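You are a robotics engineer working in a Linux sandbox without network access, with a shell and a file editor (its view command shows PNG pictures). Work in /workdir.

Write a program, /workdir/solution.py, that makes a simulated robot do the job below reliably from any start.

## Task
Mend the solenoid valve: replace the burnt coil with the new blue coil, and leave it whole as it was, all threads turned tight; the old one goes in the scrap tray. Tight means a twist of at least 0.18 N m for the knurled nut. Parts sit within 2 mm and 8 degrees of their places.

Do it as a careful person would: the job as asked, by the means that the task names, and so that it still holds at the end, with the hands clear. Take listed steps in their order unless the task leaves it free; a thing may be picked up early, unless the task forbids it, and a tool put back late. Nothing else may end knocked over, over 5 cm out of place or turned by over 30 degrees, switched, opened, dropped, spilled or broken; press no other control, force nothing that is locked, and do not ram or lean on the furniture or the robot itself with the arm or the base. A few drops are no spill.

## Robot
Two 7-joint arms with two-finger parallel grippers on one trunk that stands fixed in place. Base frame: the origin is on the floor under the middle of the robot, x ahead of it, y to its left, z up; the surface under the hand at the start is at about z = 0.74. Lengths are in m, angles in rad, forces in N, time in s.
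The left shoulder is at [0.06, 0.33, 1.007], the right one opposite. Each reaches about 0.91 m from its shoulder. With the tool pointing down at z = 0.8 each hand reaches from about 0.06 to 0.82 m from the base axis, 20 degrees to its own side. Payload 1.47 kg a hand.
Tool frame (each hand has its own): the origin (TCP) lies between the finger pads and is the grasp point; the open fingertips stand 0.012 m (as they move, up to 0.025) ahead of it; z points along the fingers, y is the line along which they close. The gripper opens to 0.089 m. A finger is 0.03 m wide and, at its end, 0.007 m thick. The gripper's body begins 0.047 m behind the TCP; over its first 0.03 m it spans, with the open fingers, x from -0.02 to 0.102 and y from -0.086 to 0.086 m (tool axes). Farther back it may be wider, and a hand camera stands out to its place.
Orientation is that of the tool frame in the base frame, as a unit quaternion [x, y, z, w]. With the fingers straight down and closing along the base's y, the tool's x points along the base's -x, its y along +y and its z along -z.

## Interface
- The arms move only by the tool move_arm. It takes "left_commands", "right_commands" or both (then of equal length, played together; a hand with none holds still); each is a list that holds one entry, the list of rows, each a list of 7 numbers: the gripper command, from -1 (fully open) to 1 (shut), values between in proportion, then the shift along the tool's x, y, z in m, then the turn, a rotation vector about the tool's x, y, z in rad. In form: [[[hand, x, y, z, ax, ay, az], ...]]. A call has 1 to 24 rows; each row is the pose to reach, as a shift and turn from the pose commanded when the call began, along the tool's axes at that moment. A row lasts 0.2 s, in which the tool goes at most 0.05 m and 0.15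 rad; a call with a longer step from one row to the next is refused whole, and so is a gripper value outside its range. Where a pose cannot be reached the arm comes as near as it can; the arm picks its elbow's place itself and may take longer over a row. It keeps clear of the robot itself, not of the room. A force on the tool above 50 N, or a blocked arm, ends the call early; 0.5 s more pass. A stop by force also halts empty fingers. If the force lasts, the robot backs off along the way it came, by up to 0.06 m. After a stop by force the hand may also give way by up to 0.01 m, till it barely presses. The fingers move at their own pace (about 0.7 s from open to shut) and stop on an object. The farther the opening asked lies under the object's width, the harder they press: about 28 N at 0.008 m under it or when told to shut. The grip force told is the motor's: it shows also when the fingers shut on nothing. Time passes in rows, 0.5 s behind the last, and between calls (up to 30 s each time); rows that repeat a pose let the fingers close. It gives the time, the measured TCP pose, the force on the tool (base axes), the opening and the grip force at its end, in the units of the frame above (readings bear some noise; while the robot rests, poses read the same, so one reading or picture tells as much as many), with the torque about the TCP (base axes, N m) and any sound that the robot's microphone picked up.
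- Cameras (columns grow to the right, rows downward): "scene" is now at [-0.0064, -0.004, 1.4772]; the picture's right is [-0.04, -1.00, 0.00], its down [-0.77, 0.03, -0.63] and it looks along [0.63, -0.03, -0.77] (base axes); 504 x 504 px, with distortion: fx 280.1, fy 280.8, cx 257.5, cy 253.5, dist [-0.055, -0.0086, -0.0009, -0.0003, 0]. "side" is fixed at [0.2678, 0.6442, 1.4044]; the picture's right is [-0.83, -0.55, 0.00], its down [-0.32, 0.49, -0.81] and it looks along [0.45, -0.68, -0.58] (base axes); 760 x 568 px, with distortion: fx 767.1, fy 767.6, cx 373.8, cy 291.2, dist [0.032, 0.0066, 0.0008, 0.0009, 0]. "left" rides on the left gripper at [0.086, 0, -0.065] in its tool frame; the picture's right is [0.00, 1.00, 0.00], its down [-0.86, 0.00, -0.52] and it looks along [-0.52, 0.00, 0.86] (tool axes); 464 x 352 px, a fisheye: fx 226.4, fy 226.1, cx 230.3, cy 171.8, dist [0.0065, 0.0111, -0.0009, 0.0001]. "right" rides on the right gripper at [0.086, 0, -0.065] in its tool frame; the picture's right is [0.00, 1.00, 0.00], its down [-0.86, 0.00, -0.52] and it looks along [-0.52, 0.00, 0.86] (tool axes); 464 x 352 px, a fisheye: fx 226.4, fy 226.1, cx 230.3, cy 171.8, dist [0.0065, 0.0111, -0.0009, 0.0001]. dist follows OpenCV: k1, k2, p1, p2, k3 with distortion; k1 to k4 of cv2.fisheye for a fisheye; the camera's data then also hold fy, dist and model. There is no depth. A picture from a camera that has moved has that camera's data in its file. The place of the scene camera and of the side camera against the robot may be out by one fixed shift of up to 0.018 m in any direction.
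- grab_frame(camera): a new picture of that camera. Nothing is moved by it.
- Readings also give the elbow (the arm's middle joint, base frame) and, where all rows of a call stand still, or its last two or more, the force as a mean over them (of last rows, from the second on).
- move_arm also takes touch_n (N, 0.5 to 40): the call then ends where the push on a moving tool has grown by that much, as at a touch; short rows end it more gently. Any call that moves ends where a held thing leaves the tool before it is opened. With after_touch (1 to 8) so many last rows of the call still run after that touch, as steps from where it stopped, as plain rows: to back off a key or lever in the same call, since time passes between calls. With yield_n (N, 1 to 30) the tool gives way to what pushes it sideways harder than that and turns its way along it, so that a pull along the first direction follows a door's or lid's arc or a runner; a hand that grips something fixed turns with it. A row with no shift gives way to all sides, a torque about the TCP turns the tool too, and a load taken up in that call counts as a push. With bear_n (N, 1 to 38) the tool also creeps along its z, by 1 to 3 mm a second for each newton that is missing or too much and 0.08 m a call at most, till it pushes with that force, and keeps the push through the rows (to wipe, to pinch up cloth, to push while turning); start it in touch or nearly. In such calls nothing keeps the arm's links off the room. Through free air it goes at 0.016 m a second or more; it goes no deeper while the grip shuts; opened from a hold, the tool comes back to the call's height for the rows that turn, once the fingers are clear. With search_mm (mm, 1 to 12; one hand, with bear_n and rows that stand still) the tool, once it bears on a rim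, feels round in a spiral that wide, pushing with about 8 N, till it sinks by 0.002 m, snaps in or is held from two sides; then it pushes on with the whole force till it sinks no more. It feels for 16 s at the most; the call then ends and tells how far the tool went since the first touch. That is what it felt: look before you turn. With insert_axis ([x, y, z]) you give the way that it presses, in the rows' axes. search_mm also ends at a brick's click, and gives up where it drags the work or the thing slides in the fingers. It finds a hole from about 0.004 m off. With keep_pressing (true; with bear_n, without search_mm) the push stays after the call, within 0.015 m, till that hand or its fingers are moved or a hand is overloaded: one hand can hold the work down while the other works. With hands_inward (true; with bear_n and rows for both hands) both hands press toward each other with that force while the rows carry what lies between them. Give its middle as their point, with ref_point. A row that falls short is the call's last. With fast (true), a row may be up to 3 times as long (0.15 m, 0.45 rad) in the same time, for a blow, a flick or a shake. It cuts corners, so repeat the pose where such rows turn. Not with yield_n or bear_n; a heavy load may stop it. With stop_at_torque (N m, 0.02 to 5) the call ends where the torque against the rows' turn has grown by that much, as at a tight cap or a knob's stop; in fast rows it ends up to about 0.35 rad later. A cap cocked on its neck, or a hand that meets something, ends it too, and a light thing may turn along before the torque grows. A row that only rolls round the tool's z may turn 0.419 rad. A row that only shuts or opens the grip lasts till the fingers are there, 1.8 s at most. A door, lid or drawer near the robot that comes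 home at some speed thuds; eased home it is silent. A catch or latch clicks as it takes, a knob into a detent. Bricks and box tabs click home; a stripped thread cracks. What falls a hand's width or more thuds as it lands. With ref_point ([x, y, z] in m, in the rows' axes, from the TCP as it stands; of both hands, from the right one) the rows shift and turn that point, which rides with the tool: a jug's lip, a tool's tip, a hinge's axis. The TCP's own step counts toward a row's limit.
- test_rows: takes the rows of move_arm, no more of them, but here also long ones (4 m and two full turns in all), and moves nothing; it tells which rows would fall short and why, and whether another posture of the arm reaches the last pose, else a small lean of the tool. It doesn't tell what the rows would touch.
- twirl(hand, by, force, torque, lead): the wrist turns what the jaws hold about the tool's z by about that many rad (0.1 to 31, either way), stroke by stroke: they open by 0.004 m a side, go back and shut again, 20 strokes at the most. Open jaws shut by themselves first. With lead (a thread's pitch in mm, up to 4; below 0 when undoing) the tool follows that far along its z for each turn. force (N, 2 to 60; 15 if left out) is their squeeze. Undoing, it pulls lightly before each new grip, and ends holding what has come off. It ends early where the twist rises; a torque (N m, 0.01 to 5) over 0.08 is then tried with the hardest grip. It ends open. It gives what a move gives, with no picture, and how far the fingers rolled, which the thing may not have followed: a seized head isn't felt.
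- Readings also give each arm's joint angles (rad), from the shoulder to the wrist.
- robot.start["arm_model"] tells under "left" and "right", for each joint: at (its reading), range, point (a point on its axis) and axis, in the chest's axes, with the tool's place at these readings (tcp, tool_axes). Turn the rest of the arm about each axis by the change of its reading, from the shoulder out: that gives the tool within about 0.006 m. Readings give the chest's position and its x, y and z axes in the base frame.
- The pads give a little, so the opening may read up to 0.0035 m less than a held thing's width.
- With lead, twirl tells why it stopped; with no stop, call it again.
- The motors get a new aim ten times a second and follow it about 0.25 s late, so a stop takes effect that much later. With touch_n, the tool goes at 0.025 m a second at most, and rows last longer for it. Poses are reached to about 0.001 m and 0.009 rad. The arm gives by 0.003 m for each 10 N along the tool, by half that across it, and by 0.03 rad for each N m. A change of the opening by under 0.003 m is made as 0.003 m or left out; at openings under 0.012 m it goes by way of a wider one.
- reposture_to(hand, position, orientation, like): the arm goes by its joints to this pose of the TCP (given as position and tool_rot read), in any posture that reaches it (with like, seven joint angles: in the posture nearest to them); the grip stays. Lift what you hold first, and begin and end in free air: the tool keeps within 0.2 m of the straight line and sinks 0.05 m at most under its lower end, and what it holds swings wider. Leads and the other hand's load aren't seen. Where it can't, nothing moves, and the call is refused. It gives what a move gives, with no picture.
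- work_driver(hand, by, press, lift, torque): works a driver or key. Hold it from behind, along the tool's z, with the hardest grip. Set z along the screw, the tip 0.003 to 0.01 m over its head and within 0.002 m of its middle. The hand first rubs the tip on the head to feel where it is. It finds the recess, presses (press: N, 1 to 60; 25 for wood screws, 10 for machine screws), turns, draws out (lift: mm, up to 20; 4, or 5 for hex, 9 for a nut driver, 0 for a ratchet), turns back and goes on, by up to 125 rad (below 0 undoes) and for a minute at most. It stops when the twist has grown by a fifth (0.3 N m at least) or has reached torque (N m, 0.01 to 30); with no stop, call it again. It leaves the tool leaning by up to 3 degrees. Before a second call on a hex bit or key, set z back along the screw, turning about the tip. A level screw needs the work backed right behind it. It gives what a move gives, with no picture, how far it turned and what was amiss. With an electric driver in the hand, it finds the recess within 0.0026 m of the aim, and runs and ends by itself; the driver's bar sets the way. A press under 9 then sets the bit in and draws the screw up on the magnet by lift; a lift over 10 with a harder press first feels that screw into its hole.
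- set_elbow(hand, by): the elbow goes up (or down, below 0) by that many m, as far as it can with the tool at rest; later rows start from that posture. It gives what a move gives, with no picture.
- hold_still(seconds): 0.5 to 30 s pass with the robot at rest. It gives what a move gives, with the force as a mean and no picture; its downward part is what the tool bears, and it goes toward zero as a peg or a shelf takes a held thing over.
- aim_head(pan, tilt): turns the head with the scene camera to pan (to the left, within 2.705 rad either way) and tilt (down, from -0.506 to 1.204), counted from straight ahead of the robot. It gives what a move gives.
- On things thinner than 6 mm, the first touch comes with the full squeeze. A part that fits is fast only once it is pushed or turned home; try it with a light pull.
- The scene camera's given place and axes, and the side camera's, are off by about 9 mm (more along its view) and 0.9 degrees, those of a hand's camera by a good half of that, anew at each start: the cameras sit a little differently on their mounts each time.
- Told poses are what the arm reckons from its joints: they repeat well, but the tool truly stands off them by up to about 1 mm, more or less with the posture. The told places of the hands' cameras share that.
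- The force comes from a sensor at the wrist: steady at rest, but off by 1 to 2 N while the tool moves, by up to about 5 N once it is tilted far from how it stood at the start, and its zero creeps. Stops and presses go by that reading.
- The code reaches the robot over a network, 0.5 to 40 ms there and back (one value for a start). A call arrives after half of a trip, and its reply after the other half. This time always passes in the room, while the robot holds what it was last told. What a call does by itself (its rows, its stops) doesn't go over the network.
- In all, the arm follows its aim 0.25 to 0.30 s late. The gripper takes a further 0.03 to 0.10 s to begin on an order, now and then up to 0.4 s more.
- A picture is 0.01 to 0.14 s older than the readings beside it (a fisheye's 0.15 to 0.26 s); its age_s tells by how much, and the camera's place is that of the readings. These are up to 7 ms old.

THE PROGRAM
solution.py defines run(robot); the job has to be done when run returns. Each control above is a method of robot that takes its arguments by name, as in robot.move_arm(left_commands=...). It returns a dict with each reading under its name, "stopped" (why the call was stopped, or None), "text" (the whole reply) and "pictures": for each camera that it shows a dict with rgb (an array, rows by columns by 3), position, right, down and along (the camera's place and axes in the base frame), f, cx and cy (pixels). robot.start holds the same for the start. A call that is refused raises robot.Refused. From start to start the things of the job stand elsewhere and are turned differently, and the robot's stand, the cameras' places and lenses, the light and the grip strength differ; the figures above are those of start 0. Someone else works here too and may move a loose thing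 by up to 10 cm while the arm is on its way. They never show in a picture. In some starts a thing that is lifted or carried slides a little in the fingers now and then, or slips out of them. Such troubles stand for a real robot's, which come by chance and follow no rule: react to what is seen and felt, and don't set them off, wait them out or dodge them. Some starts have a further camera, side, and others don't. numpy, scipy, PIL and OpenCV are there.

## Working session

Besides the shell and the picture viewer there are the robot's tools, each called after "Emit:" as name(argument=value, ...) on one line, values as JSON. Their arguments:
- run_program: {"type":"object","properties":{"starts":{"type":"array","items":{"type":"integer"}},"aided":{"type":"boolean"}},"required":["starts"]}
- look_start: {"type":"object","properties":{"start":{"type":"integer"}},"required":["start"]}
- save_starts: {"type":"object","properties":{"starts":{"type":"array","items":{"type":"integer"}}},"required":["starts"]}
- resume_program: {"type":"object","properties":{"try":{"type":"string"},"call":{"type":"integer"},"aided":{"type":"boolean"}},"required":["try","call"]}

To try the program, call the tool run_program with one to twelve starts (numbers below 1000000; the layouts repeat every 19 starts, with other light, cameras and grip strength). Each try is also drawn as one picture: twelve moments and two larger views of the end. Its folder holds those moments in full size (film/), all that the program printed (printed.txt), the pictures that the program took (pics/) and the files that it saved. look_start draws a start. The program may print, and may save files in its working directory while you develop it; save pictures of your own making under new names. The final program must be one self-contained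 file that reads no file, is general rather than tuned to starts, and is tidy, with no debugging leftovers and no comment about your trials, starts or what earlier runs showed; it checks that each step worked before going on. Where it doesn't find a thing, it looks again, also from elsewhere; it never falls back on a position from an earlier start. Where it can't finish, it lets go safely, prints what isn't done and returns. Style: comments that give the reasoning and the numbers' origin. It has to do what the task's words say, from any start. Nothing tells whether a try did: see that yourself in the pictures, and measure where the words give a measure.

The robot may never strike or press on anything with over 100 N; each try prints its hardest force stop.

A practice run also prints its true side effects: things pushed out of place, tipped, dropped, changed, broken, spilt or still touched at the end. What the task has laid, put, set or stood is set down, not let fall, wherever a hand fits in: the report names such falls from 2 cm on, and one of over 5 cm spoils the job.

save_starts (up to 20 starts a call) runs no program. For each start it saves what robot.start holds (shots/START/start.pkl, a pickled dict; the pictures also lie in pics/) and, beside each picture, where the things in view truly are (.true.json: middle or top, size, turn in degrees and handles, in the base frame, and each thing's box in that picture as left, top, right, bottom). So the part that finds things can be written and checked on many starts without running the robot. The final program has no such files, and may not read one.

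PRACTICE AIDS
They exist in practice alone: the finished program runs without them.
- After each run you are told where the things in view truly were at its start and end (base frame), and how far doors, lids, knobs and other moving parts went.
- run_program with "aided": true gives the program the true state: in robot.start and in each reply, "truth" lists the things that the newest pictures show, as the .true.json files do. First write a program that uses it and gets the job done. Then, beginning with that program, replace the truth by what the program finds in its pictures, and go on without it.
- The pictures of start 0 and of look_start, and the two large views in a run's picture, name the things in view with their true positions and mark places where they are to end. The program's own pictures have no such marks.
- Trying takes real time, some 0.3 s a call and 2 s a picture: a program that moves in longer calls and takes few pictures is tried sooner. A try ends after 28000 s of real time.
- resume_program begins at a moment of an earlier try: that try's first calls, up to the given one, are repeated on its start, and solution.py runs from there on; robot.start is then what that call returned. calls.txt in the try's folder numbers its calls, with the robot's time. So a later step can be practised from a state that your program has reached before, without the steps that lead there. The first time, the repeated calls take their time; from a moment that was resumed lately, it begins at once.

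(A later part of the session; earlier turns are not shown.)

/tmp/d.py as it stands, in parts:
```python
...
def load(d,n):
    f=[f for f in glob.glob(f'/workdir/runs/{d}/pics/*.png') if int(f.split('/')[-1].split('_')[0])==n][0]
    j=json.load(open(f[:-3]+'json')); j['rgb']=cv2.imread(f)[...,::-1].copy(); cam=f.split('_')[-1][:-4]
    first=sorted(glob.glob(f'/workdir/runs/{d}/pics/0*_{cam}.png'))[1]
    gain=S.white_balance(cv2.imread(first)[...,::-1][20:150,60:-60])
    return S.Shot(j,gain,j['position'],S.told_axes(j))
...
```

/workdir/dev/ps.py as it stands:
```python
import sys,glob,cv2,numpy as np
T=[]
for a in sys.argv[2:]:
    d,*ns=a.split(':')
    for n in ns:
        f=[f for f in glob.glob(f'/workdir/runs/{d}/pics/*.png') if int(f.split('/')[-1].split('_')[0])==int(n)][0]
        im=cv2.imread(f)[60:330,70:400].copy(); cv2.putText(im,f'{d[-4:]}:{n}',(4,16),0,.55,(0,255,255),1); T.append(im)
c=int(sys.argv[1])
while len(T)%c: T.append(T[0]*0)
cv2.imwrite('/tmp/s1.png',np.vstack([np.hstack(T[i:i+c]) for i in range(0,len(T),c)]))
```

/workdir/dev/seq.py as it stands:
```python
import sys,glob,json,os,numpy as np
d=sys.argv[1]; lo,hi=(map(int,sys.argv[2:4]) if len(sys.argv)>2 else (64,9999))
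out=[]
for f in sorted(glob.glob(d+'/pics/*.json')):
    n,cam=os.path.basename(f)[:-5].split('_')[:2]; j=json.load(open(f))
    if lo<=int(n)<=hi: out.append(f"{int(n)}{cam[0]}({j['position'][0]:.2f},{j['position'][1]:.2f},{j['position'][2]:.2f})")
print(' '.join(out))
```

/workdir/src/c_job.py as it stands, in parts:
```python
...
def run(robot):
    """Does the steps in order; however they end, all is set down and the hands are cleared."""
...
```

```bash
cd /workdir; python3 dev/seq.py runs/061_start3061 | cut -c1-700; python3 - <<'E'
import glob,json,os,subprocess
args=[]
for d in sorted(glob.glob('runs/061_*')):
    P=sorted((int(os.path.basename(f).split('_')[0]),json.load(open(f))['position'][2]) for f in glob.glob(d+'/pics/*.json'))
    k=max(i for i,(n,z) in enumerate(P) if .8365<z<.846)
    args.append(f'{os.path.basename(d)}:{P[k+1][0]}')
subprocess.run(['python3','dev/ps.py','4',*args]); os.rename('/tmp/s1.png','/tmp/s2.png')
E
```

```text
64r(0.76,0.02,0.96) 67r(0.68,-0.07,0.96) 71r(0.72,-0.05,1.02) 75r(0.67,0.09,1.02) 78r(0.61,0.07,0.96) 82s(-0.00,-0.02,1.48) 83s(-0.00,-0.02,1.48) 87r(0.69,-0.14,0.96) 91r(0.68,0.07,0.96) 239l(0.68,-0.03,0.96) 320r(0.57,-0.22,1.02) 326l(0.59,-0.00,1.03) 329l(0.71,-0.04,1.02) 332l(0.77,0.09,1.02) 335l(0.66,0.16,1.02) 338l(0.66,0.16,1.01) 342l(0.77,0.09,1.01) 345l(0.71,-0.04,1.01) 348l(0.59,-0.00,1.01) 350l(0.59,-0.00,1.01) 354l(0.68,-0.03,0.96) 485r(0.56,-0.22,1.02) 488r(0.69,-0.14,0.97) 493r(0.70,-0.25,0.89) 505r(0.70,-0.25,0.85) 510r(0.62,0.05,0.97) 520r(0.62,0.05,0.92) 523r(0.52,0.02,0.96) 528r(0.49,0.07,0.85) 539r(0.49,0.07,0.83) 543r(0.63,0.06,0.95) 550r(0.63,0.05,0.93) 555l(0.42,0.12,0.9Traceback (most recent call last):
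  File "<stdin>", line 5, in <module>
ValueError: max() iterable argument is empty
```

View /tmp/s2.png

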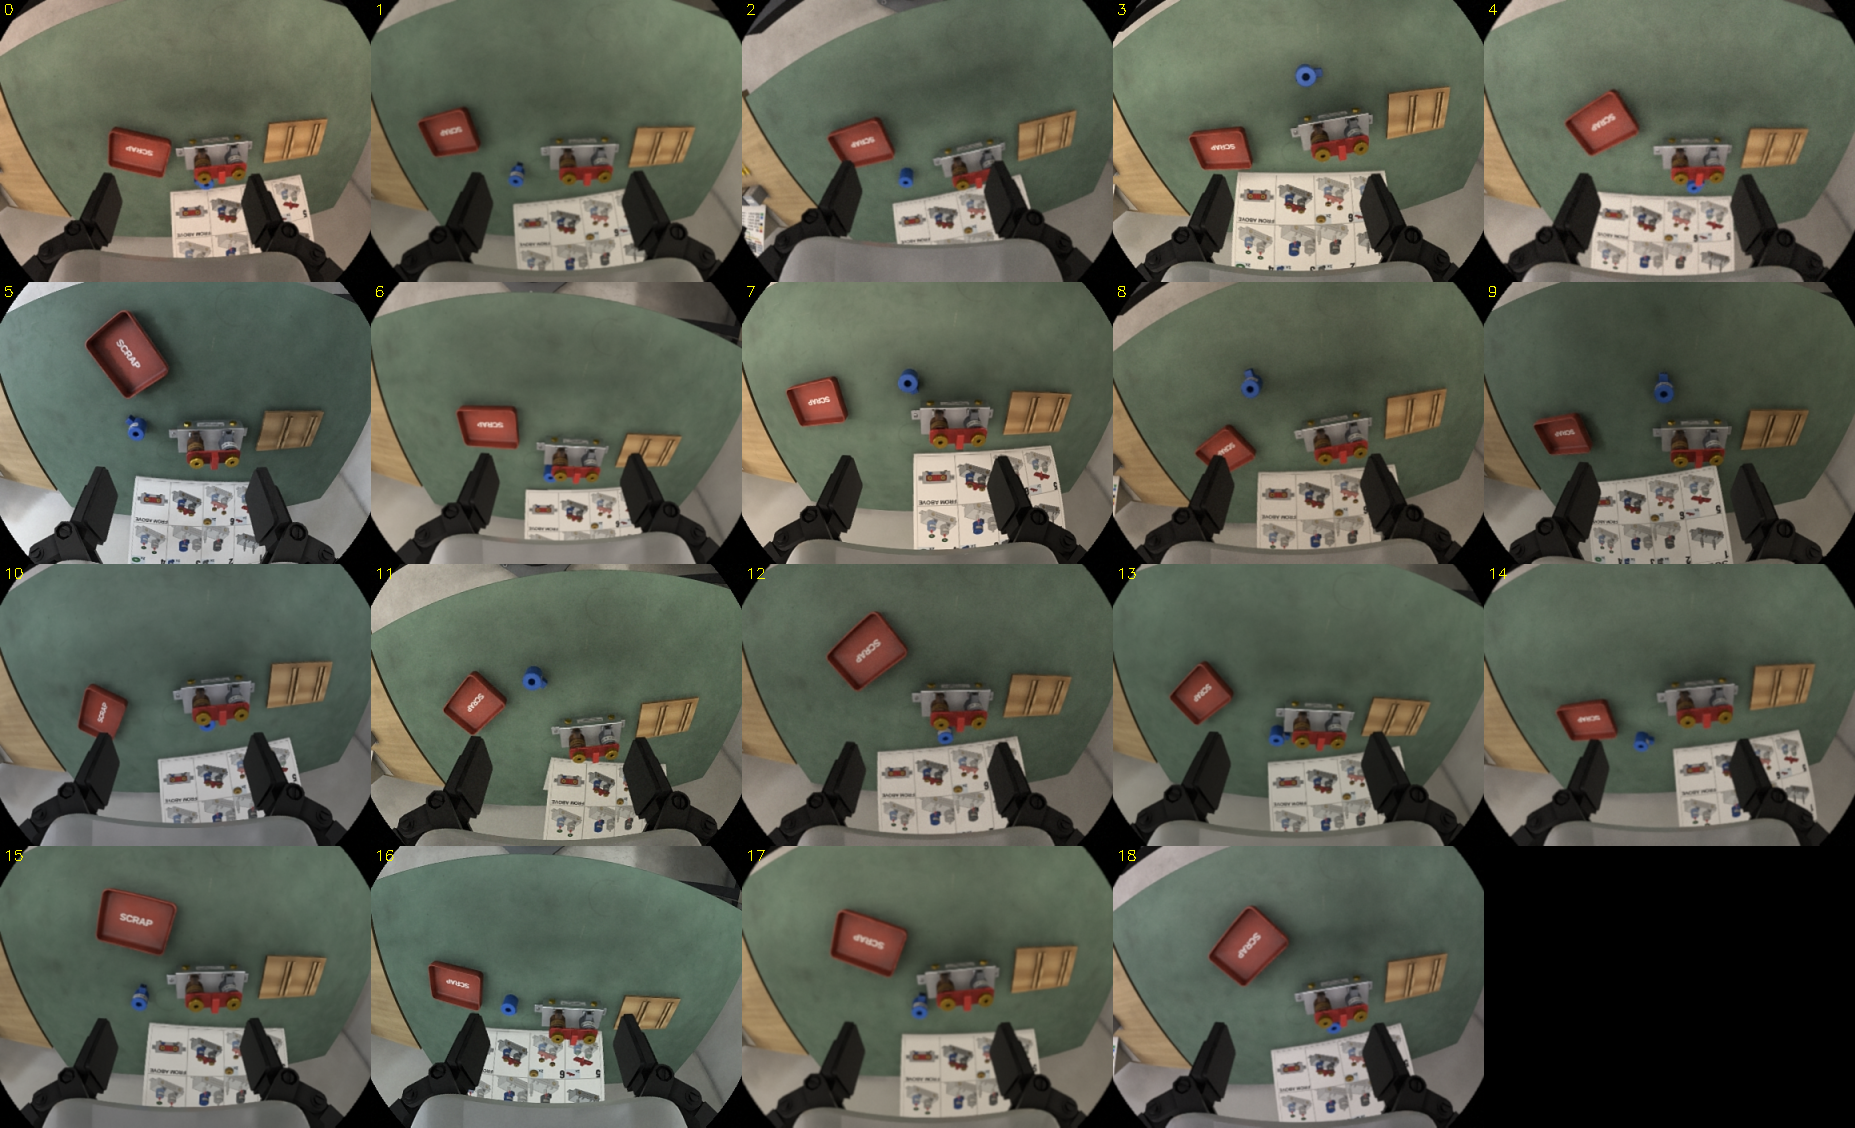

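```bash
cd /workdir; rm -f /tmp/s2.png; python3 - <<'E'
import glob,json,os,subprocess
args=[]
for d in sorted(glob.glob('runs/061_*')):
    P=sorted((int(os.path.basename(f).split('_')[0]),json.load(open(f))['position'][2]) for f in glob.glob(d+'/pics/*.json'))
    low=[i for i,(n,z) in enumerate(P) if z<.848 and i+1<len(P) and P[i+1][1]>.9]
    print(d[-4:],[(P[i][0],round(P[i][1],3)) for i in low])
    args.append(f'{os.path.basename(d)}:{P[low[-3]+1][0]}')   # the bridge is fetched last before the two nuts
subprocess.run(['python3','dev/ps.py','4',*args]); os.rename('/tmp/s1.png','/tmp/s2.png')
E
python3 dev/ps.py 4 061_start3061:239:338:350:354; awk '{printf "%d:%.1f%s ", $1, $2-p, ($4=="move_arm"?"":"["substr($4,1,4)"]"); p=$2}' runs/061_start3061/calls.txt | tr ' ' '\n' | sed -n 195,300p | tr '\n' ' '
```

```text
3057 [(533, 0.829), (568, 0.837), (602, 0.831), (736, 0.831)]
3058 [(442, 0.826), (504, 0.831), (539, 0.839), (576, 0.833), (705, 0.834)]
3059 [(477, 0.831), (512, 0.839), (548, 0.833), (684, 0.833)]
3060 [(490, 0.825), (553, 0.83), (587, 0.837), (615, 0.837), (647, 0.831), (773, 0.831)]
3061 [(539, 0.831), (573, 0.836), (611, 0.832), (744, 0.832)]
3062 [(485, 0.83), (514, 0.837), (549, 0.832), (685, 0.832)]
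3063 [(483, 0.829), (519, 0.837), (553, 0.832), (690, 0.833)]
3064 [(476, 0.829), (511, 0.838), (546, 0.832), (682, 0.831)]
3065 [(507, 0.83), (542, 0.838), (577, 0.832), (708, 0.833)]
3066 [(489, 0.83), (520, 0.837), (553, 0.832), (685, 0.832)]
3067 [(482, 0.83), (517, 0.838), (554, 0.832), (687, 0.832)]
3068 [(552, 0.83), (584, 0.838), (615, 0.832), (751, 0.831)]
195:1.2 196:2.4 197:2.5 198:1.0 199:1.7 200:1.9 201:1.9[repo] 202:4.2 203:1.9 204:1.0 205:0.0[grab] 206:1.4 207:1.1 208:1.2 209:1.2 210:1.1 211:1.5 212:1.1 213:1.2 214:1.2 215:1.1 216:1.8 217:1.0 218:1.3 219:1.2 220:2.0 221:0.9 222:1.4 223:1.1 224:2.0 225:1.0 226:1.3 227:1.2 228:2.5 229:1.0 230:1.3 231:1.2 232:1.9 233:1.0 234:1.4 235:1.1 236:2.0 237:1.0 238:1.3 239:1.2 240:2.4 241:0.9 242:1.4 243:1.1 244:2.0 245:1.0 246:1.3 247:1.2 248:2.4 249:0.9 250:1.4 251:1.2 252:2.0 253:1.0 254:1.3 255:1.2 256:2.2 257:1.0 258:1.3 259:1.2 260:2.0 261:0.9 262:1.5 263:1.2 264:2.1 265:1.0 266:2.1 267:1.2 268:2.0 269:1.7 270:1.5 271:1.1 272:0.8 273:1.2 274:1.3 275:2.1 276:1.8 277:2.0[repo] 278:2.6 279:1.7 280:0.0[grab] 281:1.3 282:1.0[repo] 283:4.1 284:1.8 285:0.0[grab] 286:3.3 287:1.0 288:0.0[grab] 289:3.3 290:1.0 291:0.0[grab] 292:3.2 293:1.0 294:0.0[grab] 295:1.3 296:1.0 297:0.0[grab] 298:3.2 299:1.0 300:0.0[grab] 
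```

View /tmp/s2.png

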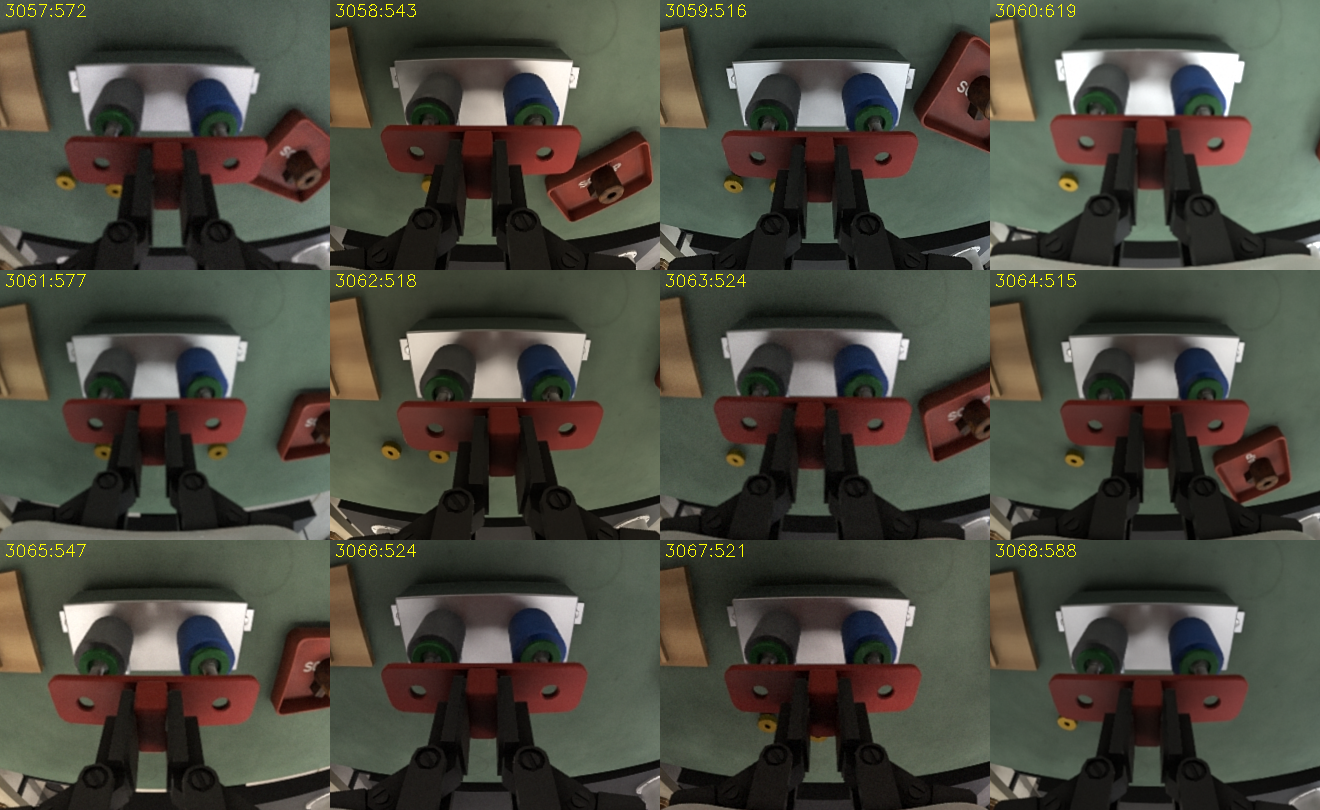

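View /tmp/s1.png

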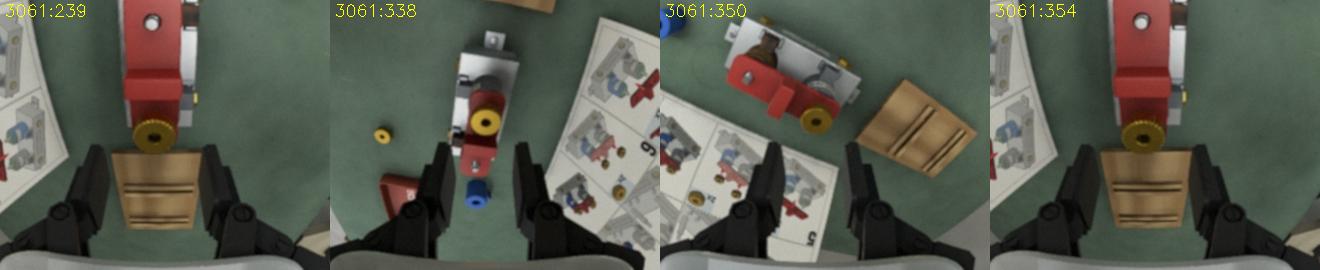

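```bash
cd /workdir; md5sum solution.py old/final_061.py runs/061_start3068/solution.py; grep -L "The valve is mended" runs/04[1-9]_start3*/printed.txt runs/05[0-49]_start*/printed.txt runs/061_*/printed.txt runs/041_*/printed.txt
```

```text
1d276b03702a58354c21040fabe6f6c8  solution.py
1d276b03702a58354c21040fabe6f6c8  old/final_061.py
1d276b03702a58354c21040fabe6f6c8  runs/061_start3068/solution.py
runs/046_start3015/printed.txt
runs/050_start3030/printed.txt
runs/051_start2045/printed.txt
runs/051_start3030/printed.txt
```

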